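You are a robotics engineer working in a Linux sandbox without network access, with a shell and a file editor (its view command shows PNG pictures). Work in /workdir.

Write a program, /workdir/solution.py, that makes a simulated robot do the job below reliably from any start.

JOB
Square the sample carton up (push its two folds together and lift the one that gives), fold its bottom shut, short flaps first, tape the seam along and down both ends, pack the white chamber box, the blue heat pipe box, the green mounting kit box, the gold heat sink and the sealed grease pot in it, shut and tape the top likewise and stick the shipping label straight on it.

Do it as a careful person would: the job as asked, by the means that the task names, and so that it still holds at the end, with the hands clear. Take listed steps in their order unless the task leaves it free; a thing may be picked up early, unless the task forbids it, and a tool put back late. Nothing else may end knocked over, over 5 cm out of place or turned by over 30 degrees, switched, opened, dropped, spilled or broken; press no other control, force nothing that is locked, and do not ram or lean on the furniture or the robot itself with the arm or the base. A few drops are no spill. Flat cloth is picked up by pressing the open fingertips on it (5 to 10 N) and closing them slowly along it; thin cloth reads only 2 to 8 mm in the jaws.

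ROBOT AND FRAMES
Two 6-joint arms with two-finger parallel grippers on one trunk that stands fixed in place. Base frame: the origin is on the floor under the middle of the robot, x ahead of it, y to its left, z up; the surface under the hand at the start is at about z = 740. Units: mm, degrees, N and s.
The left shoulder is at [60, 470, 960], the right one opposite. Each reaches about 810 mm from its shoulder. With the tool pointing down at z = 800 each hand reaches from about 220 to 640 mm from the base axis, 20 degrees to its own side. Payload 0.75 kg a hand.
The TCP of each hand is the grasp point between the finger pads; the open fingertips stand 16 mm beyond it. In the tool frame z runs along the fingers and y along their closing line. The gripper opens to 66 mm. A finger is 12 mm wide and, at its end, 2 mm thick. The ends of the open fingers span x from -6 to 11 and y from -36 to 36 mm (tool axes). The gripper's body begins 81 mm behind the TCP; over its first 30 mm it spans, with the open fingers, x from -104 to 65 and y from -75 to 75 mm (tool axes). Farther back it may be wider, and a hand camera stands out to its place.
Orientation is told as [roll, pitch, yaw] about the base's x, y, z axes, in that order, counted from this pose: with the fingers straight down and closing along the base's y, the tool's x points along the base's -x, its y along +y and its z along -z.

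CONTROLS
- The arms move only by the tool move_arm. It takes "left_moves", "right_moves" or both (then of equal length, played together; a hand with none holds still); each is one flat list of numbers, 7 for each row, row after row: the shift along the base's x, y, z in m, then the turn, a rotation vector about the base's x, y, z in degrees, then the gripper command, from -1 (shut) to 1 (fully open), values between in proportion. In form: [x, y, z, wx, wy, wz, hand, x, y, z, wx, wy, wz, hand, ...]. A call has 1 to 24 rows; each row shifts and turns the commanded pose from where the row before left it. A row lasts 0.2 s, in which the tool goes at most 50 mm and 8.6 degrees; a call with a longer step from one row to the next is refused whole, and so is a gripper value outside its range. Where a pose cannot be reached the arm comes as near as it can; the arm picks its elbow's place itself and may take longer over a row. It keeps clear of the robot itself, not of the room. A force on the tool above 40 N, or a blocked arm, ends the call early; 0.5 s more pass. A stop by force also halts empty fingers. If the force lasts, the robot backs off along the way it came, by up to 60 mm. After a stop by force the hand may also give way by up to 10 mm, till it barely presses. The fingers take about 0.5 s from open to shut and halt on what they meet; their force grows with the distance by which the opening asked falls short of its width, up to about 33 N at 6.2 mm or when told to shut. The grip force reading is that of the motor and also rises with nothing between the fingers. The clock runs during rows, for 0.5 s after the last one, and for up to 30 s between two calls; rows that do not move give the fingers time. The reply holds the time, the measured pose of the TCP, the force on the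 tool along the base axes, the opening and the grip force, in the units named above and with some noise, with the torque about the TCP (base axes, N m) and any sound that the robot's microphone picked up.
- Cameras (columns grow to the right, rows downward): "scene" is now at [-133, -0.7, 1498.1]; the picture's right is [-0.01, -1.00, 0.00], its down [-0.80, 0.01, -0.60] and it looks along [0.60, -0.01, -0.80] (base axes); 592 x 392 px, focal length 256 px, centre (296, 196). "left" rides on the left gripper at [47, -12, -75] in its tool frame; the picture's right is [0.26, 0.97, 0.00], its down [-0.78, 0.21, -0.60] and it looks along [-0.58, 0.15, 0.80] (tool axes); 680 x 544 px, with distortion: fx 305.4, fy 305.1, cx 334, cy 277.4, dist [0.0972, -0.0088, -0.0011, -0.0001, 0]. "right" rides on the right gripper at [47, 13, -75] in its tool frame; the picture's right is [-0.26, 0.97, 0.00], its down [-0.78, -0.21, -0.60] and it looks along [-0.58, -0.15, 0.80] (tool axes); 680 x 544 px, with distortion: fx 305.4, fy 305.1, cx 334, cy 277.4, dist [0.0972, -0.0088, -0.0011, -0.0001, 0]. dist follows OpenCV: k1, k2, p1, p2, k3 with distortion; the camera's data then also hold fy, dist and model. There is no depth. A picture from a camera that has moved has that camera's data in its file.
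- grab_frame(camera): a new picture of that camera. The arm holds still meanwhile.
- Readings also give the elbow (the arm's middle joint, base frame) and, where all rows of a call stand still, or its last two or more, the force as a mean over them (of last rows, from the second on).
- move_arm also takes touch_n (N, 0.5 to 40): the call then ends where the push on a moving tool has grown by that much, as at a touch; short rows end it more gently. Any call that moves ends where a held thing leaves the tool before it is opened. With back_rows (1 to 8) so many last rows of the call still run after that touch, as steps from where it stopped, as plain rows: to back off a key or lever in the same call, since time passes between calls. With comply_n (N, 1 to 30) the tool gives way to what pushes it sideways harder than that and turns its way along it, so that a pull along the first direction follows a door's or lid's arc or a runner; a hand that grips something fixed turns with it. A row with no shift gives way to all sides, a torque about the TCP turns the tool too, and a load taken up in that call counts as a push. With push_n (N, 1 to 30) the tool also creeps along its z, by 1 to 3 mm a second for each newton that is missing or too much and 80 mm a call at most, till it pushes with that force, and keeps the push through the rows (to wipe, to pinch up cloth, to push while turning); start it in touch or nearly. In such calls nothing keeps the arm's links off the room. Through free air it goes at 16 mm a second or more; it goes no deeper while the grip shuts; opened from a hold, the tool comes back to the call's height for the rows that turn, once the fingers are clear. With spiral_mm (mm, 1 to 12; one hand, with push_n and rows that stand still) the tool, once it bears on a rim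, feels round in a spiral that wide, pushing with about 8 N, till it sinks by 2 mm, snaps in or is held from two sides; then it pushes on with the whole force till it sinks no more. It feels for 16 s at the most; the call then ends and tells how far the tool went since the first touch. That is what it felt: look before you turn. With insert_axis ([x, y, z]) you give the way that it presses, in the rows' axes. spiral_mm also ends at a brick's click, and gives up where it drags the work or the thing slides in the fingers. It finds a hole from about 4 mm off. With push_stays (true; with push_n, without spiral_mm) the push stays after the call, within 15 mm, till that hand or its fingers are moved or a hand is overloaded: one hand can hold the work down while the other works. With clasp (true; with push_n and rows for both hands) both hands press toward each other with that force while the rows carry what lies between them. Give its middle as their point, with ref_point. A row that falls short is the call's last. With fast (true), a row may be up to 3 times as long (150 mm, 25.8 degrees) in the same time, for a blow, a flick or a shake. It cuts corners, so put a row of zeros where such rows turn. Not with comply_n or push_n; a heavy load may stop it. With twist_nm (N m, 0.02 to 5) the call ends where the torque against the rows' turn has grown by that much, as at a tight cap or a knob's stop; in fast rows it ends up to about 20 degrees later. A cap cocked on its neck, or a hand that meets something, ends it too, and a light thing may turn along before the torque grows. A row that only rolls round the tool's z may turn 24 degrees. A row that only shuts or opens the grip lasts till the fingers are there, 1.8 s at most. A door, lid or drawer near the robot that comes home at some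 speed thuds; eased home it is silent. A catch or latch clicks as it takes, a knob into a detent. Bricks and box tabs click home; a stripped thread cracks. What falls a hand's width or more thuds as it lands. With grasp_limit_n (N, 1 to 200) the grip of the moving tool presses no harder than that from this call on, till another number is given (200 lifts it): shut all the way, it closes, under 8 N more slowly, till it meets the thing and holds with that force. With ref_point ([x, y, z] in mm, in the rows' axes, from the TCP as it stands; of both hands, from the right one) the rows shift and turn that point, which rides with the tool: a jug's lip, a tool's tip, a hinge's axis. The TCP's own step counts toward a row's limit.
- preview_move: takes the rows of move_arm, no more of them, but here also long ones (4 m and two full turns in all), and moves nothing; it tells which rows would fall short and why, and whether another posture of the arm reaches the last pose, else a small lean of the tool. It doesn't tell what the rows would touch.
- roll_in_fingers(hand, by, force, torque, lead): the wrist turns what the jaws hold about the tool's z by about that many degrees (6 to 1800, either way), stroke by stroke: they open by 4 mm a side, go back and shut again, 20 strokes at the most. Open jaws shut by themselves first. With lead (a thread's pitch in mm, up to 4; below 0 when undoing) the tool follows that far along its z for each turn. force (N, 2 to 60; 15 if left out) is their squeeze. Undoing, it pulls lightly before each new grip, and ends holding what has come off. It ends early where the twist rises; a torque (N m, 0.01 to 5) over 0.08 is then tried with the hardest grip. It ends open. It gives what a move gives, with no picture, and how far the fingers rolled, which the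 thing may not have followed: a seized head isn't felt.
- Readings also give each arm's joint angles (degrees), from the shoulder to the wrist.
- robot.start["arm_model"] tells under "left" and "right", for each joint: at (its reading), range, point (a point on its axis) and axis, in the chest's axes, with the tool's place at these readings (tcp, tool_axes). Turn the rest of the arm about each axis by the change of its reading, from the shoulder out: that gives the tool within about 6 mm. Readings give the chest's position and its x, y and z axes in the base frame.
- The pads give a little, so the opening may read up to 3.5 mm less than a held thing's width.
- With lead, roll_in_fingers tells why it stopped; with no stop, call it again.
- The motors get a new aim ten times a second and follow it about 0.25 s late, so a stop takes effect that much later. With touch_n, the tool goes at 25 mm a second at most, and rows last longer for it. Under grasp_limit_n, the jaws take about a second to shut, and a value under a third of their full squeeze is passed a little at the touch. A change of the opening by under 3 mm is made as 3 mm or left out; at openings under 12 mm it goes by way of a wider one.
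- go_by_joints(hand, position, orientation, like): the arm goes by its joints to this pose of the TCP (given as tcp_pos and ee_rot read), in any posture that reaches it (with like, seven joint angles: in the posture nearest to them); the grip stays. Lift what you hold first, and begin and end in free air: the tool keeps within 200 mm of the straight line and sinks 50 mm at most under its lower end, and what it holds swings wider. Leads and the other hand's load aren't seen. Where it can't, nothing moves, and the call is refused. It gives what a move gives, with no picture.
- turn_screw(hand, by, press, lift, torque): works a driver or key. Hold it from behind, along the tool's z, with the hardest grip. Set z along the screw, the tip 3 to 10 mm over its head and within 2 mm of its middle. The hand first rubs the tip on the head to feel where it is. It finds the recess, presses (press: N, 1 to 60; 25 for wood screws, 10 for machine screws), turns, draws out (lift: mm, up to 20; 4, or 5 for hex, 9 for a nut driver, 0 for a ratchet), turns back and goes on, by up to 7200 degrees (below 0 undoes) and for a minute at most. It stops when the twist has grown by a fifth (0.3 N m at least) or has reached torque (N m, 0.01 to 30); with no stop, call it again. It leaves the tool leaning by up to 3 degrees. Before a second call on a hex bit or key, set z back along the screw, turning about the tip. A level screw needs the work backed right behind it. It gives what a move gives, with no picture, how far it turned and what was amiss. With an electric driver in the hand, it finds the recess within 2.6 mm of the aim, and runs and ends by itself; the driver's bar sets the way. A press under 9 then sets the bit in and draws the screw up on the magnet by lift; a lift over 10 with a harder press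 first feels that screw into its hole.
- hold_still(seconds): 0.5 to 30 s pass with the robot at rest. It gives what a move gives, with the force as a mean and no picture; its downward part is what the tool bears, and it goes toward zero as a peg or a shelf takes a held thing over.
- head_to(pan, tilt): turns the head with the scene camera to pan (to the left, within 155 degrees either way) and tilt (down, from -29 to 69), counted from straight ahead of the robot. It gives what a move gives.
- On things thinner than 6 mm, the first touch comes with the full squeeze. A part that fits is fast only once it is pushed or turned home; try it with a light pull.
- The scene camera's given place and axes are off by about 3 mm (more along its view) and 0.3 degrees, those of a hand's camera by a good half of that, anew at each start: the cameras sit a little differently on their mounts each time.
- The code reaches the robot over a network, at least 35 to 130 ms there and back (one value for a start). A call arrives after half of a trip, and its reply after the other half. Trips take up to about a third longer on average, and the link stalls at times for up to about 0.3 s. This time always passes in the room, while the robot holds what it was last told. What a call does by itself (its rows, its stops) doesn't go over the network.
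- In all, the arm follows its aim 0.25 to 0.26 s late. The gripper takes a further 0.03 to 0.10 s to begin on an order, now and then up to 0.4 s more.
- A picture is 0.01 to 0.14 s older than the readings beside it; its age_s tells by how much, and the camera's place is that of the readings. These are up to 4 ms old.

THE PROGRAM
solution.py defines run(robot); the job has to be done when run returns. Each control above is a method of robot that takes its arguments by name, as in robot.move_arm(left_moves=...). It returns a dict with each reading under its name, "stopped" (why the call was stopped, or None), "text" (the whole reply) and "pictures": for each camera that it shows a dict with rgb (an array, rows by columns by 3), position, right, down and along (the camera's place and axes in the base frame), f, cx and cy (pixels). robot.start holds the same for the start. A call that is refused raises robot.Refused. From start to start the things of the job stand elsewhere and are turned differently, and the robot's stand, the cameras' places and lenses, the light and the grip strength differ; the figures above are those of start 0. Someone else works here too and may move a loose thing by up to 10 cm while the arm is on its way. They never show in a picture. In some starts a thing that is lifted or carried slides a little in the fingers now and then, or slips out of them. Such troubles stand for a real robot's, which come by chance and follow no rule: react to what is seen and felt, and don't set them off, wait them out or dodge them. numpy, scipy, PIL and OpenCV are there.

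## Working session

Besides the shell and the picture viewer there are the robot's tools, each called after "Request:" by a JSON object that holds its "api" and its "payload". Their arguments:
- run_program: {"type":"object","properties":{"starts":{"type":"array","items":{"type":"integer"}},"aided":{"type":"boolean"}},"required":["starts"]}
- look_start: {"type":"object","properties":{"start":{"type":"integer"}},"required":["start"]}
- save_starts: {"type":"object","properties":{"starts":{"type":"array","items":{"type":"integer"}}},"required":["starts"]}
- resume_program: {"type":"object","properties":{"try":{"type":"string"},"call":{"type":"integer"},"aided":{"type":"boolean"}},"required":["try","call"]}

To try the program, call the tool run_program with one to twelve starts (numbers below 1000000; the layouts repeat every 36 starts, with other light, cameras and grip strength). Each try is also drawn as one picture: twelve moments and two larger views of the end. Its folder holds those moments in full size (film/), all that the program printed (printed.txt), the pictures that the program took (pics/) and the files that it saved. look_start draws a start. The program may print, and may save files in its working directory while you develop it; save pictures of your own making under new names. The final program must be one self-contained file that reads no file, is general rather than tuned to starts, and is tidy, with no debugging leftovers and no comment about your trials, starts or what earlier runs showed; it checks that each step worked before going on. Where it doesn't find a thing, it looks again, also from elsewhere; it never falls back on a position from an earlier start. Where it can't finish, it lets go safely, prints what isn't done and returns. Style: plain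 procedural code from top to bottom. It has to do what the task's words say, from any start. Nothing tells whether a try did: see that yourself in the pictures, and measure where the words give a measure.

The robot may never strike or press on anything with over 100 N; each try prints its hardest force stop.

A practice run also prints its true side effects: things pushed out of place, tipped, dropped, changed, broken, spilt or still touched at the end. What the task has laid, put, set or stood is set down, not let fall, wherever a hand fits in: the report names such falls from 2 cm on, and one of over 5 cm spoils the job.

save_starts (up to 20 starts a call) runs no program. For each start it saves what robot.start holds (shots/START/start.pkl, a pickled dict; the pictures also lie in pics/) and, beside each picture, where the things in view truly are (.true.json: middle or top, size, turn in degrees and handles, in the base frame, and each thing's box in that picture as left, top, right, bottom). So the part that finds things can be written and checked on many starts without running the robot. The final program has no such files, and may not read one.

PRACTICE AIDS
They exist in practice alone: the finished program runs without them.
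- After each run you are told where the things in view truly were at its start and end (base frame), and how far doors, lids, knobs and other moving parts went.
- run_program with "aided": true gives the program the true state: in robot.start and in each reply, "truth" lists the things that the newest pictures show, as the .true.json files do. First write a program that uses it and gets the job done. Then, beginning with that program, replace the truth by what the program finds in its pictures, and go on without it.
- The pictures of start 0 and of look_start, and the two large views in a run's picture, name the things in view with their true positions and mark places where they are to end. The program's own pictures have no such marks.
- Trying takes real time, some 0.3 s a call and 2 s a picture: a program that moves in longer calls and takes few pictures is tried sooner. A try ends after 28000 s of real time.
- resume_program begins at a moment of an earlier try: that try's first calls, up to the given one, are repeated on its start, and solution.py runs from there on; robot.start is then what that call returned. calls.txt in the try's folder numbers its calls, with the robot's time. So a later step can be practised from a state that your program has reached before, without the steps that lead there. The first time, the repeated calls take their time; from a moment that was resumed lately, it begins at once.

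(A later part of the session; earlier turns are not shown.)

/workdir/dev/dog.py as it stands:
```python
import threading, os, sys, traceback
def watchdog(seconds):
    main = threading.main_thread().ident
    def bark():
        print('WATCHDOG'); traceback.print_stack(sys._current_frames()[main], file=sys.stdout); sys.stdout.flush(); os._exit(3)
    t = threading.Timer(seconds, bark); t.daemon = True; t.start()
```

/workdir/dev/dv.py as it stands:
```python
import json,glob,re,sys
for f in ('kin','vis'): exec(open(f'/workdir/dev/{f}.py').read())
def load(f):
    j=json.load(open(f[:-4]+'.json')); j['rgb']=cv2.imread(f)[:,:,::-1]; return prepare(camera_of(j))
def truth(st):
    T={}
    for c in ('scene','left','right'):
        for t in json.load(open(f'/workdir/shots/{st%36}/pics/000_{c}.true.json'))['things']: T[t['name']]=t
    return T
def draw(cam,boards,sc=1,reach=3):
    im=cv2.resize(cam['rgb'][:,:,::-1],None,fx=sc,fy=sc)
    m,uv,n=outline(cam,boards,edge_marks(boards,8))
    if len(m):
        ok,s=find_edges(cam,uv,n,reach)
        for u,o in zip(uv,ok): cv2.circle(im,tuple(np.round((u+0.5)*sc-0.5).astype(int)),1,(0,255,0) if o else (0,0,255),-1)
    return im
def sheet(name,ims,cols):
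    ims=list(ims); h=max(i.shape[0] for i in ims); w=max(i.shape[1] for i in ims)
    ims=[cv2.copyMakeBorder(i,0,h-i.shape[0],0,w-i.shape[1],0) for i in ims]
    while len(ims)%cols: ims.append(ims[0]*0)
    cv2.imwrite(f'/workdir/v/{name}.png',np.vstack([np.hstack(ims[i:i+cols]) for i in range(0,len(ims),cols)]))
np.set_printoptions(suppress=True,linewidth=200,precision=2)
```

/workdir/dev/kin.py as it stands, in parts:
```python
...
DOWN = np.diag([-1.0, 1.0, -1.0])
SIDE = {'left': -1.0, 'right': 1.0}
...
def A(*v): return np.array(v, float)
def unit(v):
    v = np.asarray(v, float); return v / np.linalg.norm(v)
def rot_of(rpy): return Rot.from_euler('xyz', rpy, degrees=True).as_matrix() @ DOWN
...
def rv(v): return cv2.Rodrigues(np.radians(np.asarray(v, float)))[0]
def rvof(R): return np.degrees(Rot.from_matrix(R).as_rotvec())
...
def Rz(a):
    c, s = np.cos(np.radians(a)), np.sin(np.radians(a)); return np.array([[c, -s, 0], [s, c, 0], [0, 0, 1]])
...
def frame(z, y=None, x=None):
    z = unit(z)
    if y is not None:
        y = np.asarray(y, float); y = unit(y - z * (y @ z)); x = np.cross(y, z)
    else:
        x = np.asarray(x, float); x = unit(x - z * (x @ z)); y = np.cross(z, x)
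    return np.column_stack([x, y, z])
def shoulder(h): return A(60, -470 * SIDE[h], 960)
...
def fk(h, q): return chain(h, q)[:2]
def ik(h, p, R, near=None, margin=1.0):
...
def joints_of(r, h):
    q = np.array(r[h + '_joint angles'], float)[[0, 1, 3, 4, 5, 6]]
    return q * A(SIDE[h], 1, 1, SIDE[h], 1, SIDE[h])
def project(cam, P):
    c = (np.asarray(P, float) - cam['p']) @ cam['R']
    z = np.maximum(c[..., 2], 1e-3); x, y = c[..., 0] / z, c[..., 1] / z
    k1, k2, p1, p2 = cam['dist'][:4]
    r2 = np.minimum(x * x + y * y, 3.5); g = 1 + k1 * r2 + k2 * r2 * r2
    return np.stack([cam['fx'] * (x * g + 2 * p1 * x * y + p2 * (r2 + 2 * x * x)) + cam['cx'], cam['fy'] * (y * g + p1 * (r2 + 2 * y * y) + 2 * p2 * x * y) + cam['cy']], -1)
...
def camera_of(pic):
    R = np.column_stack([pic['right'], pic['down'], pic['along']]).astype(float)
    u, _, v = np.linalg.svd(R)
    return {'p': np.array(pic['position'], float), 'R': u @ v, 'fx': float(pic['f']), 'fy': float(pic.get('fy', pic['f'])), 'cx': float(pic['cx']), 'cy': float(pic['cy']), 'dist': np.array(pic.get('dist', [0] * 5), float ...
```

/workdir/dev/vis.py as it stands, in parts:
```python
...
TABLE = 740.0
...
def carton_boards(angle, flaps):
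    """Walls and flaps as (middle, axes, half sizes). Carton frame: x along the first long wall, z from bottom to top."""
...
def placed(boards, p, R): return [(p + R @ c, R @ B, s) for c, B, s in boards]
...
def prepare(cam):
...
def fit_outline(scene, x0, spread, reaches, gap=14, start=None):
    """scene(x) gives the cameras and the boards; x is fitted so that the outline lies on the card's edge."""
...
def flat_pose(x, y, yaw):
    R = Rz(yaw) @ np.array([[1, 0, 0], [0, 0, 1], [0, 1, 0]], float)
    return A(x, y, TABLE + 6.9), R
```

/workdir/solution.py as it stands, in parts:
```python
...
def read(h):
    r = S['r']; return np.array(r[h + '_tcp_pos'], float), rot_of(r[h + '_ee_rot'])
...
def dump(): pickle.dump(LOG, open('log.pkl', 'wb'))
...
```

View /workdir/v/m.png

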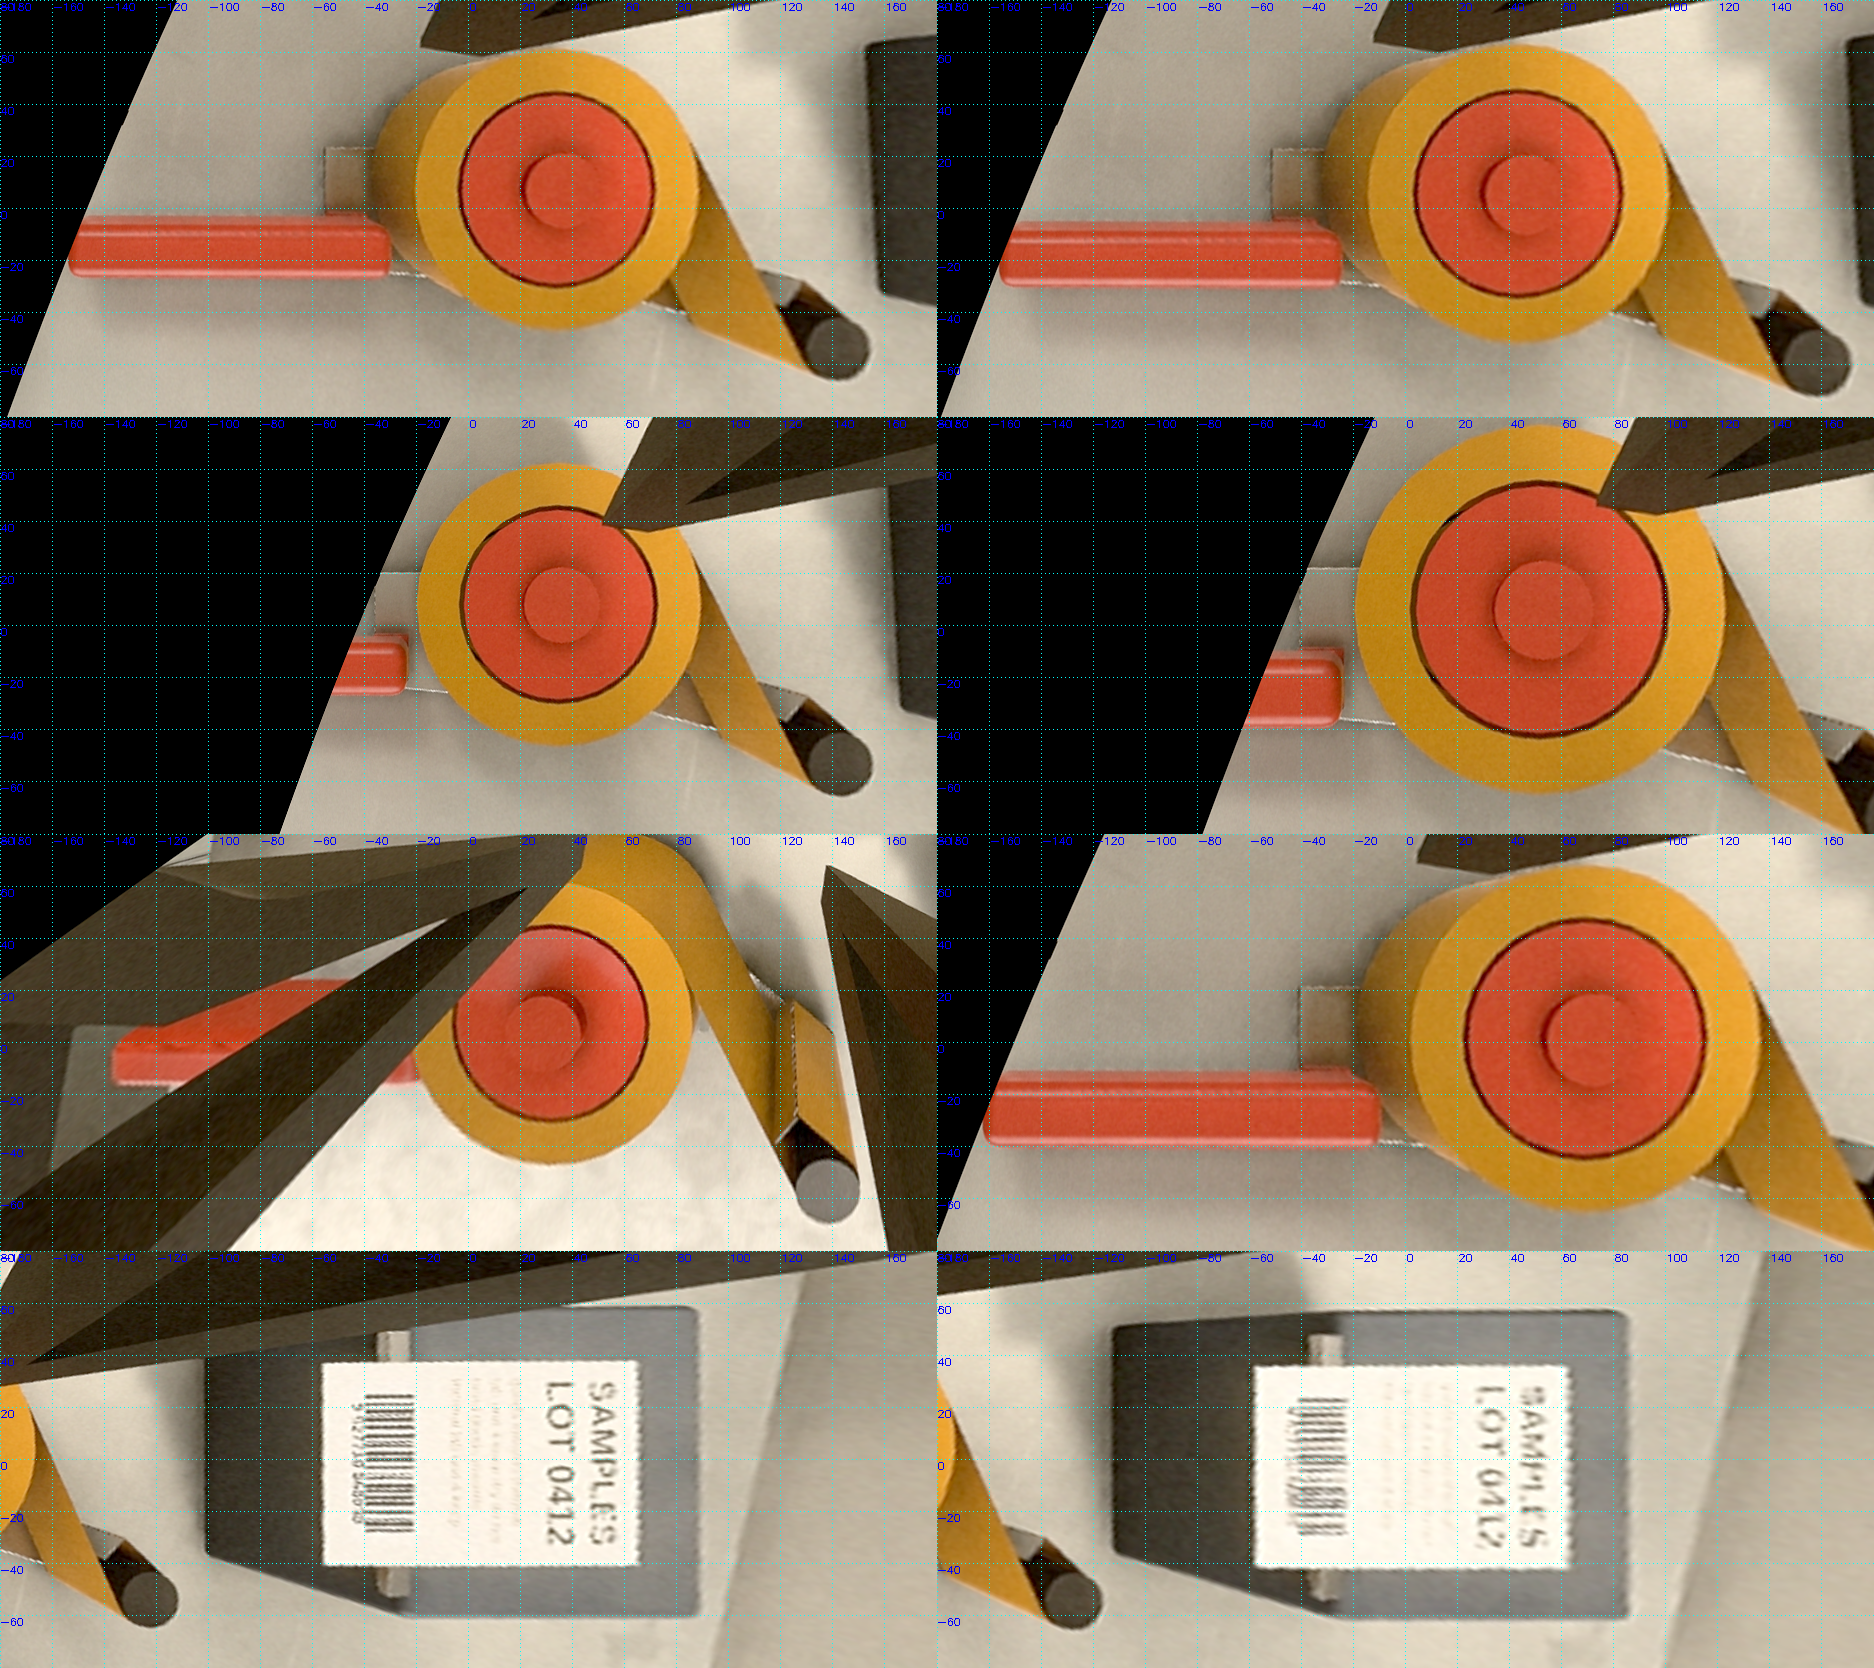

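```bash
cd /workdir
cd dev; cat > mot.py <<'EOF'
S = {}
HANDS = ('left', 'right')
class Trouble(Exception):
    """A step did not work and cannot be mended."""
def read_pose(h):
    r = S['reply']; return np.array(r[h + '_tcp_pos'], float), rot_of(r[h + '_ee_rot'])
def joints(h): return joints_of(S['reply'], h) + S['offset'][h]
def pose(h):
    q = joints_of(S['reply'], h); p, R = read_pose(h)
    (p0, R0), (p1, R1) = fk(h, q), fk(h, q + S['offset'][h])
    return p + p1 - p0, R1 @ R0.T @ R
def force(h): return np.array(S['reply'][h + '_force'], float)
def width(h): return float(S['reply'][h + '_width'])
def begin(robot):
    S.update(robot=robot, reply=robot.start, offset={h: np.zeros(6) for h in HANDS}, fix={c: np.zeros(6) for c in HANDS + ('scene',)}, jaw={h: 66.0 for h in HANDS})
    S['aim'] = {h: read_pose(h) for h in HANDS}
    S['goal'] = {h: joints(h) for h in HANDS}
    S['trim'] = {h: np.zeros(6) for h in HANDS}
def resync(h):
    S['aim'][h] = read_pose(h); S['goal'][h] = joints(h); S['trim'][h] = np.zeros(6)
def play(paths, **options):
    """paths[h]: list of (true joint angles, jaw opening), one for each row."""
    n = max(len(p) for p in paths.values()); steps = {}
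    for h, path in paths.items():
        path = path + path[-1:] * (n - len(path))
        steps[h] = [S['aim'][h]] + [fk(h, q - S['offset'][h] + S['trim'][h]) for q, _ in path]
    rows = {h: [] for h in paths}
    for i in range(n):
        d = {h: (s[i + 1][0] - s[i][0], rvof(s[i + 1][1] @ s[i][1].T)) for h, s in steps.items()}
        parts = max(1, int(np.ceil(max(max(np.linalg.norm(a) / 49, np.linalg.norm(b) / 8.5) for a, b in d.values()))))
        for h, (a, b) in d.items():
            jaw = paths[h][min(i, len(paths[h]) - 1)][1]
            if jaw is not None: S['jaw'][h] = jaw
            rows[h] += [[*(a / parts / 1000), *(b / parts), np.clip(S['jaw'][h] / 33 - 1, -1, 1)]] * parts
    for h in paths: S['aim'][h] = steps[h][-1]; S['goal'][h] = paths[h][-1][0]
    for i in range(0, len(rows[h]), 24):
        S['reply'] = S['robot'].move_arm(**{h + '_moves': [float(v) for row in rows[h][i:i + 24] for v in row] for h in rows}, **options)
        if S['reply']['stopped']:
            for h in paths: resync(h)
            return False
    return True
def solve(h, p, R, near=None):
    q = ik(h, np.asarray(p, float), R, S['goal'][h] if near is None else near)
    if q is None: raise Trouble(f'the {h} hand cannot reach {np.round(p)}')
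    return q
def through(h, poses):
    path, q = [], S['goal'][h]
    for p, R, jaw in poses:
        q = solve(h, p, R, q); path.append((q, jaw))
    return path
def line(a, b, n):
    turn = rvof(b[1] @ a[1].T)
    return [(a[0] + (b[0] - a[0]) * t, rv(turn * t) @ a[1], b[2] if len(b) > 2 else None) for t in np.arange(1, n + 1) / n]
def rows_for(a, b, step):
    return max(1, int(np.ceil(max(np.linalg.norm(b[0] - a[0]) / step, np.linalg.norm(rvof(b[1] @ a[1].T)) / min(8, step / 3)))))
def goal(h): return fk(h, S['goal'][h])
def go(step=40, wait=0, options=None, **goals):
    n = max(rows_for(goal(h), g, step) for h, g in goals.items())
    paths = {h: through(h, line(goal(h), g, n)) for h, g in goals.items()}
    return play({h: p + p[-1:] * wait for h, p in paths.items()}, **(options or {}))
def swing(wait=0, **goals):
    ends = {h: g[0] if len(g) == 2 and len(g[0]) == 6 else solve(h, g[0], g[1]) for h, g in goals.items()}; n = 1
    for h, q in ends.items():
        P = [fk(h, S['goal'][h] + (q - S['goal'][h]) * t) for t in np.linspace(0, 1, 11)]
        n = max([n, int(np.abs(q - S['goal'][h]).max() / 10) + 1] + [int(10 * max(np.linalg.norm(a[0] - b[0]) / 46, np.linalg.norm(rvof(a[1] @ b[1].T)) / 8)) + 1 for a, b in zip(P, P[1:])])
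    return play({h: [(S['goal'][h] + (q - S['goal'][h]) * min(1, (i + 1) / n), goals[h][-1] if not isinstance(goals[h][-1], np.ndarray) else None) for i in range(n + wait)] for h, q in ends.items()})
def jaws(wait=3, options=None, **openings):
    return play({h: [(S['goal'][h], w)] * wait for h, w in openings.items()}, **(options or {}))
def settle(*hands, within=1.5, tries=3):
    for _ in range(tries):
        late = [h for h in hands if np.linalg.norm(pose(h)[0] - goal(h)[0]) > within]
        if not late: return
        for h in late: S['trim'][h] = np.clip(S['trim'][h] + S['goal'][h] - joints(h), -3, 3)
        play({h: [(S['goal'][h], None)] for h in late})
def look(name):
    raw = prepare(camera_of(S['robot'].grab_frame(camera=name)['pictures'][name]))
    raw['name'] = name
    if name != 'scene':
        raw['q'] = joints_of(S['reply'], name); p, R = fk(name, raw['q'])
        raw['mount'] = (R.T @ (raw['p'] - p), R.T @ raw['R'])
    raw['told'] = (raw['p'], raw['R'])
    return corrected(raw, S['offset'].get(name), S['fix'][name])
def corrected(cam, offset, fix):
    p, R = cam['told']
    if cam['name'] != 'scene':
        t, T = fk(cam['name'], cam['q'] + offset); p, R = t + T @ cam['mount'][0], T @ cam['mount'][1]
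    return dict(cam, p=p + R @ fix[:3], R=R @ rv(fix[3:]))
def mirror(h, v): return A(v[0], v[1] * SIDE[h], v[2])
def park(*hands):
    swing(**{h: (A(SIDE[h] * 20, -25, 115, 0, 75, SIDE[h] * 20), 66) for h in hands})
def top_view(cam, image, z, box, cell):
    X, Y = np.meshgrid(np.arange(box[0], box[1], cell), np.arange(box[2], box[3], cell), indexing='ij')
    P = np.stack([X, Y, X * 0 + z], -1); uv = project(cam, P).astype(np.float32)
    uv[(P - cam['p']) @ cam['R'][:, 2] < 10] = -9
    return cv2.remap(image, uv[..., 0], uv[..., 1], cv2.INTER_LINEAR)
FLAT = carton_boards(2, np.zeros((2, 4)))
def find_flat(cam):
    card = np.where(cam['light'] < cam['dark'], 0, np.where((cam['share'] > 0.25) & (cam['share'] < 0.68), 1, -1)).astype(np.float32)
    box, cell = (-20, 800, -560, 400), 5; seen = top_view(cam, card, TABLE + 12, box, cell); best = (-1, None)
    u, v = np.meshgrid(np.arange(-56, 57) * cell, np.arange(-56, 57) * cell, indexing='ij')
    for yaw in range(-140, -39, 3):
        c, s = np.cos(np.radians(yaw)), np.sin(np.radians(yaw)); a, b = np.abs(u * c + v * s), np.abs(v * c - u * s)
        score = cv2.filter2D(seen, -1, np.where((a < 205) & (b < 137), 1, np.where((a < 225) & (b < 157), -1, 0)).astype(np.float32), borderType=cv2.BORDER_CONSTANT)
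        i, j = np.unravel_index(score.argmax(), score.shape)
        if score[i, j] > best[0]: best = (score[i, j], A(box[0] + i * cell, box[2] + j * cell, yaw))
    if best[0] < 2200: return None
    x, n, _, _ = fit_outline(lambda x: ([cam], placed(FLAT, *flat_pose(*x))), best[1], [20, 20, 5], [6, 4, 3])
    return x if n > 20 else None
def calibrate(scene, flat):
    mid = A(flat[0], flat[1], TABLE); cams = [scene]
    for h in HANDS:
        for offset, roll in (((-20, -120, 270), 10), ((-120, -90, 240), 75), ((-20, -270, 200), 130), ((100, -170, 230), -10), ((-40, -200, 280), -90)):
            p = np.clip(mid + mirror(h, offset), (260, -900, 0), (560, 900, 2000))
            for _ in range(12):
                q = ik(h, p, frame(mid - p, x=A(-1, 0, 0)), margin=0)
                if q is not None and q[2] > 40: break
                p = p + 15 * unit(shoulder(h) - p) * A(1, 1, 0)
            else: continue
            q[5] = roll * SIDE[h]
            swing(wait=2, **{h: (q, 66)}); cams.append(look(h))
        park(h)
    def world(x):
        offset = {'left': x[3:9], 'right': x[9:15]}; fix = {'left': x[15:21], 'right': x[21:27], 'scene': x[27:33]}
        return [corrected(c, offset.get(c['name']), fix[c['name']]) for c in cams], placed(FLAT, *flat_pose(*x[:3]))
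    spread = np.r_[10, 10, 2, [1, 1, 1, 2.5, 2.5, 2.5] * 2, [0.6, 0.6, 1, 0.08, 0.08, 0.08] * 2, 3, 3, 5, 0.3, 0.3, 0.3]
    x, n, error, total = fit_outline(world, np.r_[flat, np.zeros(30)], spread, [45, 30, 20, 10, 5, 3, 3], gap=10)
    S['offset'] = {'left': x[3:9], 'right': x[9:15]}; S['fix'] = {'left': x[15:21], 'right': x[21:27], 'scene': x[27:33]}
    for h in HANDS: S['goal'][h] = S['goal'][h] + S['offset'][h]
    log('calibrated', x[:3], n, total, error, x[3:9], x[9:15], x[15:])
    return x[:3]
EOF
cat > devx.py <<'EOF'
np.set_printoptions(suppress=True, linewidth=220, precision=1)
CALLS = []
def log(*a): print('[%d]' % (len(CALLS) + S.get('call0', 0)), *[np.round(v, 2).tolist() if isinstance(v, np.ndarray) else round(v, 2) if isinstance(v, float) else v for v in a], flush=True)
class Spy:
    def __init__(s, robot): s.r = robot; s.start = robot.start; s.Refused = robot.Refused
    def __getattr__(s, name):
        def call(**kw):
            r = getattr(s.r, name)(**kw)
            if 'truth' in r: S['truth'] = {t['name']: t for t in r['truth']}
            if name != 'preview_move':
                CALLS.append((name, {k: v for k, v in kw.items()}, {k: v for k, v in r.items() if k not in ('pictures', 'text')}, pickle.loads(pickle.dumps({k: S.get(k) for k in ('aim', 'goal', 'trim', 'offset', 'fix')}))))
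                if r['stopped']: log('STOP', r['stopped'])
                extra = [l for l in r['text'].splitlines() if not any(l.startswith(k) for k in ('time_s', 'left_', 'right_', 'chest', 'head pan', 'left joints', 'right joints', 'taken'))]
                if extra and not r['stopped']: log('TEXT', ' | '.join(extra)[:300])
            return r
        return call
def start_no(): return int(os.getcwd().split('start')[-1].split('_')[0])
def show(tag, *hands):
    for h in hands:
        p, R = pose(h); g, G = goal(h)
        log(tag, h[0], 'p', p.round(0), 'err', (p - g).round(1), rvof(R @ G.T).round(1), 'F', force(h), 'w', width(h), 'q', joints(h).round(0))
def carton_truth(tag=''):
    T = S.get('truth', {}); c = T.get('sample carton')
    log(tag, 'carton', (c['centre'], c['yaw'], c['tilt']) if c else None, {n[14:].replace(' flap', '').replace('bottom', 'b').replace('top', 't'): t['now'] for n, t in T.items() if 'now' in t})
def checkpoint(name):
    n = len(CALLS) + S.get('call0', 0)
    pickle.dump({**{k: v for k, v in S.items() if k != 'robot'}, 'call0': n}, open(f'ck_{name}.pkl', 'wb')); log('CHECKPOINT', name, os.path.basename(os.getcwd()), n)
def restore(robot, run, name):
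    S.update(pickle.load(open(f'/workdir/runs/{run}/ck_{name}.pkl', 'rb'))); S['robot'] = robot
def run(robot):
    watchdog(WATCH)
    try: main(Spy(robot))
    except Trouble as e: log('TROUBLE', e); traceback.print_exc(file=sys.stdout)
    finally: pickle.dump(CALLS, open('calls.pkl', 'wb'))
EOF
cat > e3.py <<'EOF'
WATCH = 600
def main(robot):
    begin(robot); park(*HANDS); S['reply'] = robot.head_to(pan=0, tilt=52)
    cam = look('scene'); flat = find_flat(cam); log('flat', flat)
    flat = calibrate(cam, flat); checkpoint('cal')
    rng = np.random.default_rng(start_no())
    for k in range(40):
        G = {}
        for h in HANDS:
            for _ in range(300):
                p = mirror(h, A(rng.uniform(280, 520), rng.uniform(-500, -200), rng.uniform(900, 1100))) if k % 2 == 0 else goal(h)[0] + rng.normal(0, 15, 3)
                R = rv(rng.normal(0, 25, 3)) @ Rz(SIDE[h] * 40) @ DOWN if k % 2 == 0 else goal(h)[1]
                q = ik(h, p, R, margin=10)
                if q is not None and q[2] > 40 and 20 < q[4] < 100 and p[2] > 890: G[h] = (p, R); break
        if G and k % 2: go(**G)
        elif G: swing(**G)
        if k % 8 == 0: S['reply'] = robot.hold_still(seconds=2)
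    park(*HANDS)
    # views of the gripper
    swing(left=(A(380, 60, 1000), frame([0, -1, 0], x=[0, 0, -1]), 66), right=(A(420, -220, 900), DOWN, 66)); look('left')
    swing(right=(A(420, -220, 900), Rz(90) @ DOWN, 66)); look('left')
    jaws(right=0, wait=5); show('shut', 'right'); look('left'); look('right')
    jaws(right=30, wait=5); show('30', 'right')
    park('left')
    p = A(flat[0], flat[1] - 100, 800); go(right=(p, Rz(90) @ DOWN, 0)); show('above', 'right'); settle('right'); show('settled', 'right')
    go(right=(p - A(0, 0, 60), Rz(90) @ DOWN), step=4, options={'touch_n': 4}); show('touch', 'right'); print(S['reply']['text'])
    jaws(right=0); show('still', 'right')
    go(right=(p, Rz(90) @ DOWN)); show('up', 'right')
    go(right=(p + A(0, 0, 100), Rz(90) @ DOWN)); show('up', 'right')
EOF
cat > mk.sh <<'EOF'
#!/bin/bash
cd /workdir/dev; cat dog.py kin.py vis.py mot.py "${@:1:$#-1}" devx.py "${@: -1}" > ../solution.py; python3 -m py_compile ../solution.py
EOF
chmod +x mk.sh; ./mk.sh e3.py; cat > t.py <<'EOF'
from dv import *
exec(open('mot.py').read())
for i in range(36):
    d=pickle.load(open(f'/workdir/shots/{i}/start.pkl','rb')); ins=truth(i)['sample carton inside']
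    mid=np.array(ins['top'])+Rz(ins['yaw'])@A(85,44.6,0); x=find_flat(prepare(camera_of(d['pictures']['scene'])))
    print(i,None if x is None else (x-A(mid[0],mid[1],ins['yaw'])).round(1),end=' ')
EOF
time timeout 200 python3 t.py
```

```text
0 [ 2.9  3.6 -0.6] 1 [8.1 6.3 0. ] 2 [-2.8 10.1  0.8] 3 [7.6 4.8 0.5] 4 [1.7 3.8 0.1] 5 [ 4.4 -2.8  0.1] 6 [-0.2 -7.1 -0.4] 7 [ 1.   5.2 -0.2] 8 [-0.3  9.9 -0.1] 9 [ 3.6 -2.3 -0.3] 10 [ 1.3 -1.  -0.4] 11 [ 7.3  2.8 -0.1] 12 [ 5.8  1.2 -0.1] 13 [ 4.4 -0.8 -0.2] 14 [-3.1  6.   0. ] 15 [ 1.4 -5.   0.4] 16 [8.2 5.4 0.5] 17 [ 2.1  4.3 -0.4] 18 [0.8 2.6 0.6] 19 [ 7.5 -2.3  0.7] 20 [0.  2.2 0.6] 21 [-4.3  1.1 -0.3] 22 [ 3.   3.9 -0.7] 23 [0.7 1.5 0.3] 24 [ 5.8 -1.6 -0.1] 25 [ 0.4  2.2 -0. ] 26 [3.2 5.7 0.5] 27 [4.  7.8 0.4] 28 [-1.   8.   0.5] 29 [-1.1  0.9 -0.6] 30 [ 3.9 -3.3  0. ] 31 [ 9.3  4.2 -0.1] 32 [-1.6  0.9  0.1] 33 [-2.7  2.7 -0.3] 34 [ 5.   1.7 -0.8] 35 [-2.7  1.1 -0.4] real	0m3.935s
user	0m3.866s
sys	0m0.125s
```

Request:
{"api": "run_program", "payload": {"starts": [0,5,1]}}

```text
start 0: the program ran to its end; ended at 163 s after 91 calls; force stops 0; side effects: none; picture: runs/006_start0/film.png
truly, at the start (base frame, mm): sample carton middle [404.0, -34.0, 742.0], turned -72.0 degrees; white chamber box middle [250.0, 243.0, 754.0], turned -126.0 degrees; sample carton inside top [362.0, -47.0, 828.0], turned -72.0 degrees; blue heat pipe box middle [433.0, 216.0, 753.0], turned -177.0 degrees; green mounting kit box middle [607.0, -48.0, 755.0], turned -88.0 degrees; gold heat sink middle [363.0, 372.0, 755.0], turned -146.0 degrees; sealed grease pot middle [579.0, 124.0, 757.0], turned -157.0 degrees; shipping label middle [605.0, -424.0, 815.0], turned -77.0 degrees; sample carton front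 bottom flap middle [315.0, -62.0, 742.0], turned to 0.0 degrees (shut 90.0, open 0.0); sample carton back bottom flap middle [367.0, -224.0, 752.0], turned to 0.0 degrees (shut 90.0, open 0.0); sample carton left bottom flap middle [308.0, -28.0, 749.0], turned to 0.0 degrees (shut 90.0, open 0.0); sample carton back wall middle [456.0, -195.0, 752.0], turned to 178.0 degrees (shut 90.0, open 0.0); sample carton left wall middle [394.0, 0.0, 749.0], turned to 2.0 degrees (shut 90.0, open 0.0); sample carton front top flap middle [494.0, -5.0, 742.0], turned to 0.0 degrees (shut 90.0, open 0.0); sample carton left top flap middle [479.0, 27.0, 749.0], turned to 0.0 degrees (shut 90.0, open 0.0); sample carton back top flap middle [546.0, -167.0, 752.0], turned to 0.0 degrees (shut 90.0, open 0.0)
truly, at the end (base frame, mm): white chamber box middle [250.0, 243.0, 754.0], turned -126.0 degrees; sample carton inside top [362.0, -47.0, 828.0], turned -72.0 degrees; blue heat pipe box middle [433.0, 216.0, 753.0], turned -177.0 degrees; green mounting kit box middle [607.0, -48.0, 755.0], turned -88.0 degrees; gold heat sink middle [363.0, 372.0, 755.0], turned -146.0 degrees; sealed grease pot middle [579.0, 124.0, 757.0], turned -157.0 degrees; shipping label middle [605.0, -424.0, 815.0], turned -77.0 degrees; sample carton back wall middle [456.0, -195.0, 752.0], turned to 178.0 degrees (shut 90.0, open 0.0); sample carton back bottom flap middle [367.0, -224.0, 752.0], turned to 0.0 degrees (shut 90.0, open 0.0); sample carton back top flap middle [546.0, -167.0, 752.0], turned to 0.0 degrees (shut 90.0, open 0.0); sample carton front bottom flap middle [315.0, -62.0, 742.0], turned to 0.0 degrees (shut 90.0, open 0.0); sample carton left wall middle [394.0, 0.0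, 749.0], turned to 2.0 degrees (shut 90.0, open 0.0); sample carton left bottom flap middle [308.0, -28.0, 749.0], turned to 0.0 degrees (shut 90.0, open 0.0); red tape gun middle [369.0, -481.0, 769.0], turned 10.0 degrees; sample carton left top flap middle [479.0, 27.0, 749.0], turned to 0.0 degrees (shut 90.0, open 0.0); label feeder middle [631.0, -418.0, 777.0], turned -77.0 degrees
truly, parts that move: sample carton front bottom flap turns from 90 (shut) to 0 (open) degrees: 0 at the start, 0 to 0 on the way, 0 at the end; sample carton back bottom flap turns from 90 (shut) to 0 (open) degrees: 0 at the start, 0 to 0 on the way, 0 at the end; sample carton left bottom flap turns from 90 (shut) to 0 (open) degrees: 0 at the start, 0 to 0 on the way, 0 at the end; sample carton back wall turns from 90 (shut) to 0 (open) degrees: 178 at the start, 178 to 178 on the way, 178 at the end; sample carton left wall turns from 90 (shut) to 0 (open) degrees: 2 at the start, 2 to 2 on the way, 2 at the end; sample carton front top flap turns from 90 (shut) to 0 (open) degrees: 0 at the start, 0 to 0 on the way, 0 at the end; sample carton left top flap turns from 90 (shut) to 0 (open) degrees: 0 at the start, 0 to 0 on the way, 0 at the end; sample carton back top flap turns from 90 (shut) to 0 (open) degrees: 0 at the start, 0 to 0 on the way, 0 at the end
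d as far as the arm can: row 10 (row 10: the arm is stretched; short by 10.0 mm and 3.0 degrees)
[79] shut r p [453.0, -321.0, 1013.0] err [33.4, -100.6, 112.7] [19.7, 9.1, -28.8] F [-9.1, -0.8, -1.9] w 0.0 q [11.0, 11.0, 87.0, 22.0, 82.0, -53.0]
[82] 30 r p [453.0, -320.0, 1013.0] err [33.3, -100.4, 112.7] [19.6, 9.4, -28.5] F [-9.7, -0.5, -3.5] w 30.0 q [11.0, 11.0, 87.0, 22.0, 82.0, -53.0]
[83] TEXT left hand out of reach, approached as far as the arm can: row 1 (row 1: the arm is stretched; short by 28.0 mm and 8.0 degrees)
[84] above r p [460.0, -315.0, 918.0] err [33.7, -101.4, 118.2] [19.8, 9.0, -28.4] F [1.6, 0.3, 3.6] w 0.0 q [11.0, 18.0, 97.0, 23.0, 67.0, -59.0]
[87] settled r p [465.0, -290.0, 902.0] err [38.4, -76.2, 102.2] [20.5, 6.2, -26.0] F [-7.9, -2.4, 0.1] w 0.0 q [15.0, 19.0, 97.0, 24.0, 61.0, -60.0]
[88] STOP stopped in row 5 (right hand): the force on the tool changed by as much as was asked; the commanded pose now lies on the row's line, as far along as the tool got
[88] touch r p [466.0, -288.0, 895.0] err [0.2, 0.0, -0.1] [-0.0, 0.0, -0.0] F [-3.4, -1.0, -2.5] w 0.0 q [15.0, 20.0, 98.0, 24.0, 60.0, -61.0]
time_s: 159.3
left_tcp_pos: [737.2, 259.6, 1268.8]
left_ee_rot: [-179.5, -39.4, 150.1]
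left_force: [1.3, -0.3, -0.7]
left_ft_torque: [0.11, 0.21, 0.07]
left_width: 65.9
left_finger_force: 0.1
left_joint angles: [14.7, 63.4, 0.0, 12.3, -15.0, -38.2, 23.7]
left_elbow: [345.0, 394.9, 1040.9]
right_tcp_pos: [473.2, -290.5, 896.0]
right_ee_rot: [11.3, -20.2, 59.6]
right_force: [-3.4, -1.0, -2.5]
right_ft_torque: [-0.01, -0.26, -0.1]
right_width: 0.0
right_finger_force: 26.1
right_joint angles: [13.8, 20.3, 0.0, 97.7, 26.3, 58.9, -61.0]
right_elbow: [215.0, -432.0, 1221.0]
right joints allow a turn about the tool's z of: [230.0, -110.0]
chest position: [-0.2, 0.1, 960.2]
chest axes: [[1.0, 0.0, 0.0], [0.0, 1.0, 0.0], [0.0, 0.0, 1.0]]
head pan, tilt: [-0.1, 52.1]
stopped in row 5 (right hand): the force on the tool changed by as much as was asked; the commanded pose now lies on the row's line, as far along as the tool got
[89] still r p [466.0, -289.0, 897.0] err [-0.6, -1.1, 1.7] [-0.4, 0.6, 0.0] F [-6.8, -1.7, -2.2] w 0.0 q [15.0, 20.0, 97.0, 24.0, 61.0, -60.0]
[90] up r p [425.0, -217.0, 807.0] err [-0.9, -4.0, 7.2] [0.2, 0.6, -0.0] F [-7.0, -5.5, 2.2] w 0.0 q [34.0, 31.0, 96.0, 1.0, 54.0, -56.0]
[91] up r p [425.0, -217.0, 888.0] err [-1.7, -3.4, -11.6] [-1.3, 1.9, 0.1] F [1.1, 0.8, -4.9] w 0.0 q [35.0, 24.0, 90.0, -0.0, 68.0, -55.0]

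start 5: the program ran to its end; ended at 155 s after 92 calls; force stops 0; side effects: none; picture: runs/006_start5/film.png
truly, at the start (base frame, mm): sample carton middle [378.0, -3.0, 742.0], turned -97.0 degrees; white chamber box middle [585.0, 276.0, 754.0], turned 0.0 degrees; sample carton inside top [333.0, 2.0, 828.0], turned -97.0 degrees; blue heat pipe box middle [400.0, 239.0, 753.0], turned -105.0 degrees; green mounting kit box middle [621.0, 49.0, 755.0], turned 150.0 degrees; gold heat sink middle [302.0, 273.0, 755.0], turned -34.0 degrees; sealed grease pot middle [591.0, 162.0, 757.0], turned -23.0 degrees; shipping label middle [623.0, -363.0, 815.0], turned -89.0 degrees; sample carton back wall middle [358.0, -172.0, 752.0], turned to 178.0 degrees (shut 90.0, open 0.0); sample carton back bottom flap middle [264.0, -161.0, 752.0], turned to 0.0 degrees (shut 90.0, open 0.0); sample carton front bottom flap middle [284.0, 8.0, 742.0], turned to 0.0 degrees (shut 90.0, open 0.0); sample carton back top flap middle [451.0, -183.0, 752.0], turned to 0.0 degrees (shut 90.0, open 0.0); sample carton left wall middle [382.0, 32.0, 749.0], turned to 2.0 degrees (shut 90.0, open 0.0); sample carton left bottom flap middle [292.0, 42.0, 749.0], turned to 0.0 degrees (shut 90.0, open 0.0); sample carton front top flap middle [471.0, -14.0, 742.0], turned to 0.0 degrees (shut 90.0, open 0.0); sample carton left top flap middle [471.0, 21.0, 749.0], turned to 0.0 degrees (shut 90.0, open 0.0)
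truly, at the end (base frame, mm): white chamber box middle [585.0, 276.0, 754.0], turned 0.0 degrees; sample carton inside top [333.0, 2.0, 828.0], turned -97.0 degrees; blue heat pipe box middle [400.0, 239.0, 753.0], turned -105.0 degrees; green mounting kit box middle [621.0, 49.0, 755.0], turned 150.0 degrees; gold heat sink middle [302.0, 273.0, 755.0], turned -34.0 degrees; sealed grease pot middle [591.0, 162.0, 757.0], turned -23.0 degrees; shipping label middle [623.0, -363.0, 815.0], turned -89.0 degrees; sample carton back wall middle [358.0, -172.0, 752.0], turned to 178.0 degrees (shut 90.0, open 0.0); sample carton back top flap middle [451.0, -183.0, 752.0], turned to 0.0 degrees (shut 90.0, open 0.0); sample carton back bottom flap middle [264.0, -161.0, 752.0], turned to 0.0 degrees (shut 90.0, open 0.0); sample carton front bottom flap middle [284.0, 8.0, 742.0], turned to 0.0 degrees (shut 90.0, open 0.0); red tape gun middle [419.0, -431.0, 769.0], turned 10.0 degrees; sample carton left wall middle [382.0, 32.0, 749.0], turned to 2.0 degrees (shut 90.0, open 0.0); sample carton left top flap middle [471.0, 21.0, 749.0], turned to 0.0 degrees (shut 90.0, open 0.0); sample carton left bottom flap middle [292.0, 42.0, 749.0], turned to 0.0 degrees (shut 90.0, open 0.0); label feeder middle [649.0, -362.0, 777.0], turned -89.0 degrees
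truly, parts that move: sample carton back wall turns from 90 (shut) to 0 (open) degrees: 178 at the start, 178 to 178 on the way, 178 at the end; sample carton back bottom flap turns from 90 (shut) to 0 (open) degrees: 0 at the start, 0 to 0 on the way, 0 at the end; sample carton front bottom flap turns from 90 (shut) to 0 (open) degrees: 0 at the start, 0 to 0 on the way, 0 at the end; sample carton back top flap turns from 90 (shut) to 0 (open) degrees: 0 at the start, 0 to 0 on the way, 0 at the end; sample carton left wall turns from 90 (shut) to 0 (open) degrees: 2 at the start, 2 to 2 on the way, 2 at the end; sample carton left bottom flap turns from 90 (shut) to 0 (open) degrees: 0 at the start, 0 to 0 on the way, 0 at the end; sample carton front top flap turns from 90 (shut) to 0 (open) degrees: 0 at the start, 0 to 0 on the way, 0 at the end; sample carton left top flap turns from 90 (shut) to 0 (open) degrees: 0 at the start, 0 to 0 on the way, 0 at the end
ow 11 (row 11: the arm can't take that pose from this posture; short by 17.0 mm and 5.0 degrees)
[80] shut r p [391.0, -292.0, 1000.0] err [-29.4, -72.2, 100.3] [6.6, 5.2, 0.1] F [-6.8, -3.6, -1.8] w 0.0 q [24.0, 5.0, 95.0, 8.0, 82.0, -67.0]
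[83] 30 r p [391.0, -292.0, 1000.0] err [-29.3, -71.8, 100.4] [6.7, 5.2, 0.1] F [-5.7, -2.9, -0.9] w 30.0 q [24.0, 5.0, 95.0, 8.0, 82.0, -67.0]
[84] TEXT left hand out of reach, approached as far as the arm can: row 1 (row 1: the arm can't take that pose from this posture; short by 27.0 mm and 8.0 degrees)
[85] above r p [330.0, -269.0, 897.0] err [-27.3, -74.7, 97.0] [6.2, 5.9, 0.5] F [5.6, 3.8, -0.9] w 0.0 q [32.0, 5.0, 117.0, 10.0, 60.0, -64.0]
[88] settled r p [333.0, -242.0, 890.0] err [-24.5, -47.8, 90.3] [7.1, 1.8, 2.3] F [-5.1, -4.7, 0.1] w 0.0 q [36.0, 7.0, 116.0, 8.0, 55.0, -61.0]
[89] STOP stopped in row 4 (right hand): the force on the tool changed by as much as was asked; the commanded pose now lies on the row's line, as far along as the tool got
[89] touch r p [334.0, -242.0, 883.0] err [-0.1, -0.2, 0.2] [0.0, 0.0, -0.0] F [0.1, -0.2, -2.4] w 0.0 q [36.0, 8.0, 117.0, 8.0, 53.0, -61.0]
time_s: 152.0
left_tcp_pos: [521.5, 249.0, 1056.5]
left_ee_rot: [9.3, -64.1, -35.5]
left_force: [-1.9, 1.5, -2.5]
left_ft_torque: [-0.1, -0.15, -0.08]
left_width: 66.0
left_finger_force: 0.1
left_joint angles: [25.8, -0.7, 0.0, 113.9, -13.1, 2.4, 8.9]
left_elbow: [110.0, 446.0, 1261.0]
right_tcp_pos: [338.3, -238.3, 884.8]
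right_ee_rot: [1.2, -8.4, 89.7]
right_force: [0.1, -0.2, -2.4]
right_ft_torque: [0.08, -0.18, 0.01]
right_width: 0.0
right_finger_force: 25.9
right_joint angles: [35.7, 7.6, 0.0, 116.3, 9.4, 52.5, -59.6]
right_elbow: [139.9, -412.1, 1250.0]
right joints allow a turn about the tool's z of: [230.0, -110.0]
chest position: [0.0, -0.0, 959.8]
chest axes: [[1.0, 0.0, 0.0], [0.0, 1.0, 0.0], [0.0, 0.0, 1.0]]
head pan, tilt: [0.0, 52.0]
stopped in row 4 (right hand): the force on the tool changed by as much as was asked; the commanded pose now lies on the row's line, as far along as the tool got
[90] still r p [334.0, -242.0, 883.0] err [-0.6, -0.8, 0.1] [-0.3, 0.1, 0.1] F [-1.0, -0.3, -2.7] w 0.0 q [36.0, 8.0, 117.0, 8.0, 54.0, -61.0]
[91] up r p [355.0, -199.0, 805.0] err [-1.9, -4.5, 5.5] [-0.1, 0.4, 0.3] F [-5.4, -4.2, 2.5] w 0.0 q [42.0, 25.0, 108.0, 0.0, 48.0, -48.0]
[92] up r p [356.0, -199.0, 888.0] err [-1.3, -4.7, -11.6] [-1.3, 1.4, 0.1] F [0.4, -0.3, -4.9] w 0.0 q [42.0, 17.0, 102.0, -0.0, 64.0, -48.0]

start 1: the program ran to its end; ended at 155 s after 90 calls; force stops 0; side effects: none; picture: runs/006_start1/film.png
truly, at the start (base frame, mm): sample carton middle [287.0, 6.0, 742.0], turned -90.0 degrees; white chamber box middle [241.0, 279.0, 754.0], turned -63.0 degrees; sample carton inside top [243.0, 6.0, 828.0], turned -90.0 degrees; blue heat pipe box middle [404.0, 230.0, 753.0], turned -85.0 degrees; green mounting kit box middle [534.0, -57.0, 755.0], turned -15.0 degrees; gold heat sink middle [331.0, 183.0, 755.0], turned -87.0 degrees; sealed grease pot middle [481.0, 207.0, 757.0], turned -32.0 degrees; shipping label middle [689.0, -315.0, 815.0], turned -78.0 degrees; sample carton back top flap middle [381.0, -164.0,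 752.0], turned to 0.0 degrees (shut 90.0, open 0.0); sample carton front top flap middle [381.0, 6.0, 742.0], turned to 0.0 degrees (shut 90.0, open 0.0); sample carton back wall middle [287.0, -163.0, 752.0], turned to 178.0 degrees (shut 90.0, open 0.0); sample carton left top flap middle [377.0, 41.0, 749.0], turned to 0.0 degrees (shut 90.0, open 0.0); sample carton left wall middle [287.0, 42.0, 749.0], turned to 2.0 degrees (shut 90.0, open 0.0); sample carton back bottom flap middle [193.0, -163.0, 752.0], turned to 0.0 degrees (shut 90.0, open 0.0); sample carton left bottom flap middle [197.0, 42.0, 749.0], turned to 0.0 degrees (shut 90.0, open 0.0); red tape gun middle [369.0, -431.0, 769.0], turned 10.0 degrees
truly, at the end (base frame, mm): white chamber box middle [241.0, 279.0, 754.0], turned -63.0 degrees; sample carton inside top [243.0, 6.0, 828.0], turned -90.0 degrees; blue heat pipe box middle [404.0, 230.0, 753.0], turned -85.0 degrees; green mounting kit box middle [534.0, -57.0, 755.0], turned -15.0 degrees; gold heat sink middle [331.0, 183.0, 755.0], turned -87.0 degrees; sealed grease pot middle [481.0, 207.0, 757.0], turned -32.0 degrees; shipping label middle [689.0, -315.0, 815.0], turned -78.0 degrees; sample carton back wall middle [287.0, -163.0, 752.0], turned to 178.0 degrees (shut 90.0, open 0.0); sample carton back bottom flap middle [193.0, -163.0, 752.0], turned to 0.0 degrees (shut 90.0, open 0.0); sample carton back top flap middle [381.0, -164.0, 752.0], turned to 0.0 degrees (shut 90.0, open 0.0); sample carton front top flap middle [381.0, 6.0, 742.0], turned to 0.0 degrees (shut 90.0, open 0.0); sample carton left wall middle [287.0, 42.0, 749.0], turned to 2.0 degrees (shut 90.0, open 0.0); sample carton left bottom flap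 middle [197.0, 42.0, 749.0], turned to 0.0 degrees (shut 90.0, open 0.0); sample carton left top flap middle [377.0, 41.0, 749.0], turned to 0.0 degrees (shut 90.0, open 0.0); red tape gun middle [369.0, -431.0, 769.0], turned 10.0 degrees; carton leaflet middle [750.0, -2.0, 873.0], turned -94.0 degrees
truly, parts that move: sample carton back top flap turns from 90 (shut) to 0 (open) degrees: 0 at the start, 0 to 0 on the way, 0 at the end; sample carton front top flap turns from 90 (shut) to 0 (open) degrees: 0 at the start, 0 to 0 on the way, 0 at the end; sample carton back wall turns from 90 (shut) to 0 (open) degrees: 178 at the start, 178 to 178 on the way, 178 at the end; sample carton left top flap turns from 90 (shut) to 0 (open) degrees: 0 at the start, 0 to 0 on the way, 0 at the end; sample carton left wall turns from 90 (shut) to 0 (open) degrees: 2 at the start, 2 to 2 on the way, 2 at the end; sample carton back bottom flap turns from 90 (shut) to 0 (open) degrees: 0 at the start, 0 to 0 on the way, 0 at the end; sample carton left bottom flap turns from 90 (shut) to 0 (open) degrees: 0 at the start, 0 to 0 on the way, 0 at the end; sample carton front bottom flap turns from 90 (shut) to 0 (open) degrees: 0 at the start, 0 to 0 on the way, 0 at the end
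6, -0.53, 0.01, 0.07, 0.03, 0.01, 2.33, 3.0, 0.18, -0.48, 0.37, 0.08]
[27] CHECKPOINT cal 006_start1 27
[78] shut r p [417.0, -222.0, 905.0] err [-2.9, -2.1, 5.4] [0.3, 2.0, -0.1] F [-6.2, -3.8, -1.7] w 0.0 q [34.0, 21.0, 92.0, 1.0, 69.0, -56.0]
[81] 30 r p [417.0, -222.0, 905.0] err [-2.6, -2.1, 5.3] [0.3, 1.9, -0.1] F [-0.1, 0.5, 2.4] w 29.9 q [34.0, 21.0, 92.0, 1.0, 69.0, -56.0]
[82] TEXT left hand out of reach, approached as far as the arm can: row 10 (row 10: the arm can't take that pose from this posture; short by 16.0 mm and 4.0 degrees)
[83] above r p [282.0, -186.0, 804.0] err [-0.3, -5.0, 4.3] [0.2, 2.0, -0.0] F [3.4, 2.9, 0.4] w 0.0 q [51.0, 20.0, 117.0, 2.0, 45.0, -41.0]
[86] settled r p [280.0, -183.0, 798.0] err [-1.6, -1.7, -2.3] [-0.4, -0.0, 0.1] F [-3.6, -4.6, 1.9] w 0.0 q [53.0, 21.0, 117.0, -0.0, 43.0, -37.0]
[87] STOP stopped in row 8 (right hand): the force on the tool changed by as much as was asked; the commanded pose now lies on the row's line, as far along as the tool got
[87] touch r p [281.0, -181.0, 776.0] err [0.3, 0.1, 0.4] [0.1, -0.1, -0.1] F [0.6, 1.5, -2.9] w 0.0 q [53.0, 24.0, 117.0, -0.0, 39.0, -38.0]
time_s: 151.8
left_tcp_pos: [520.4, 227.5, 1047.9]
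left_ee_rot: [8.6, -65.5, -38.9]
left_force: [0.0, 1.0, 0.0]
left_ft_torque: [-0.03, -0.01, -0.08]
left_width: 66.1
left_finger_force: 0.0
left_joint angles: [26.9, 1.5, 0.0, 113.9, -65.7, -2.5, 60.7]
left_elbow: [120.2, 440.1, 1258.1]
right_tcp_pos: [283.1, -173.9, 776.6]
right_ee_rot: [0.6, -1.9, 85.9]
right_force: [0.6, 1.5, -2.9]
right_ft_torque: [0.15, -0.2, 0.04]
right_width: 0.0
right_finger_force: 25.6
right_joint angles: [52.2, 24.3, 0.0, 116.7, 2.5, 37.9, -35.8]
right_elbow: [168.9, -330.1, 1208.9]
right joints allow a turn about the tool's z of: [210.0, -140.0]
chest position: [0.1, -0.1, 960.0]
chest axes: [[1.0, 0.0, 0.0], [0.0, 1.0, 0.0], [0.0, 0.0, 1.0]]
head pan, tilt: [-0.1, 51.9]
stopped in row 8 (right hand): the force on the tool changed by as much as was asked; the commanded pose now lies on the row's line, as far along as the tool got
[88] still r p [281.0, -181.0, 776.0] err [0.3, 0.1, 0.4] [0.1, 0.0, -0.1] F [0.8, 1.6, -3.0] w 0.0 q [53.0, 24.0, 117.0, -0.0, 39.0, -38.0]
[89] up r p [279.0, -184.0, 793.0] err [-2.9, -2.8, -6.5] [-1.3, 0.9, 0.1] F [-0.9, -0.9, -6.1] w 0.0 q [53.0, 22.0, 117.0, -0.0, 43.0, -37.0]
[90] up r p [281.0, -182.0, 892.0] err [-0.6, -0.7, -8.0] [-1.0, 0.6, -0.4] F [0.3, 0.1, -5.2] w 0.0 q [53.0, 10.0, 111.0, -0.0, 60.0, -37.0]
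```

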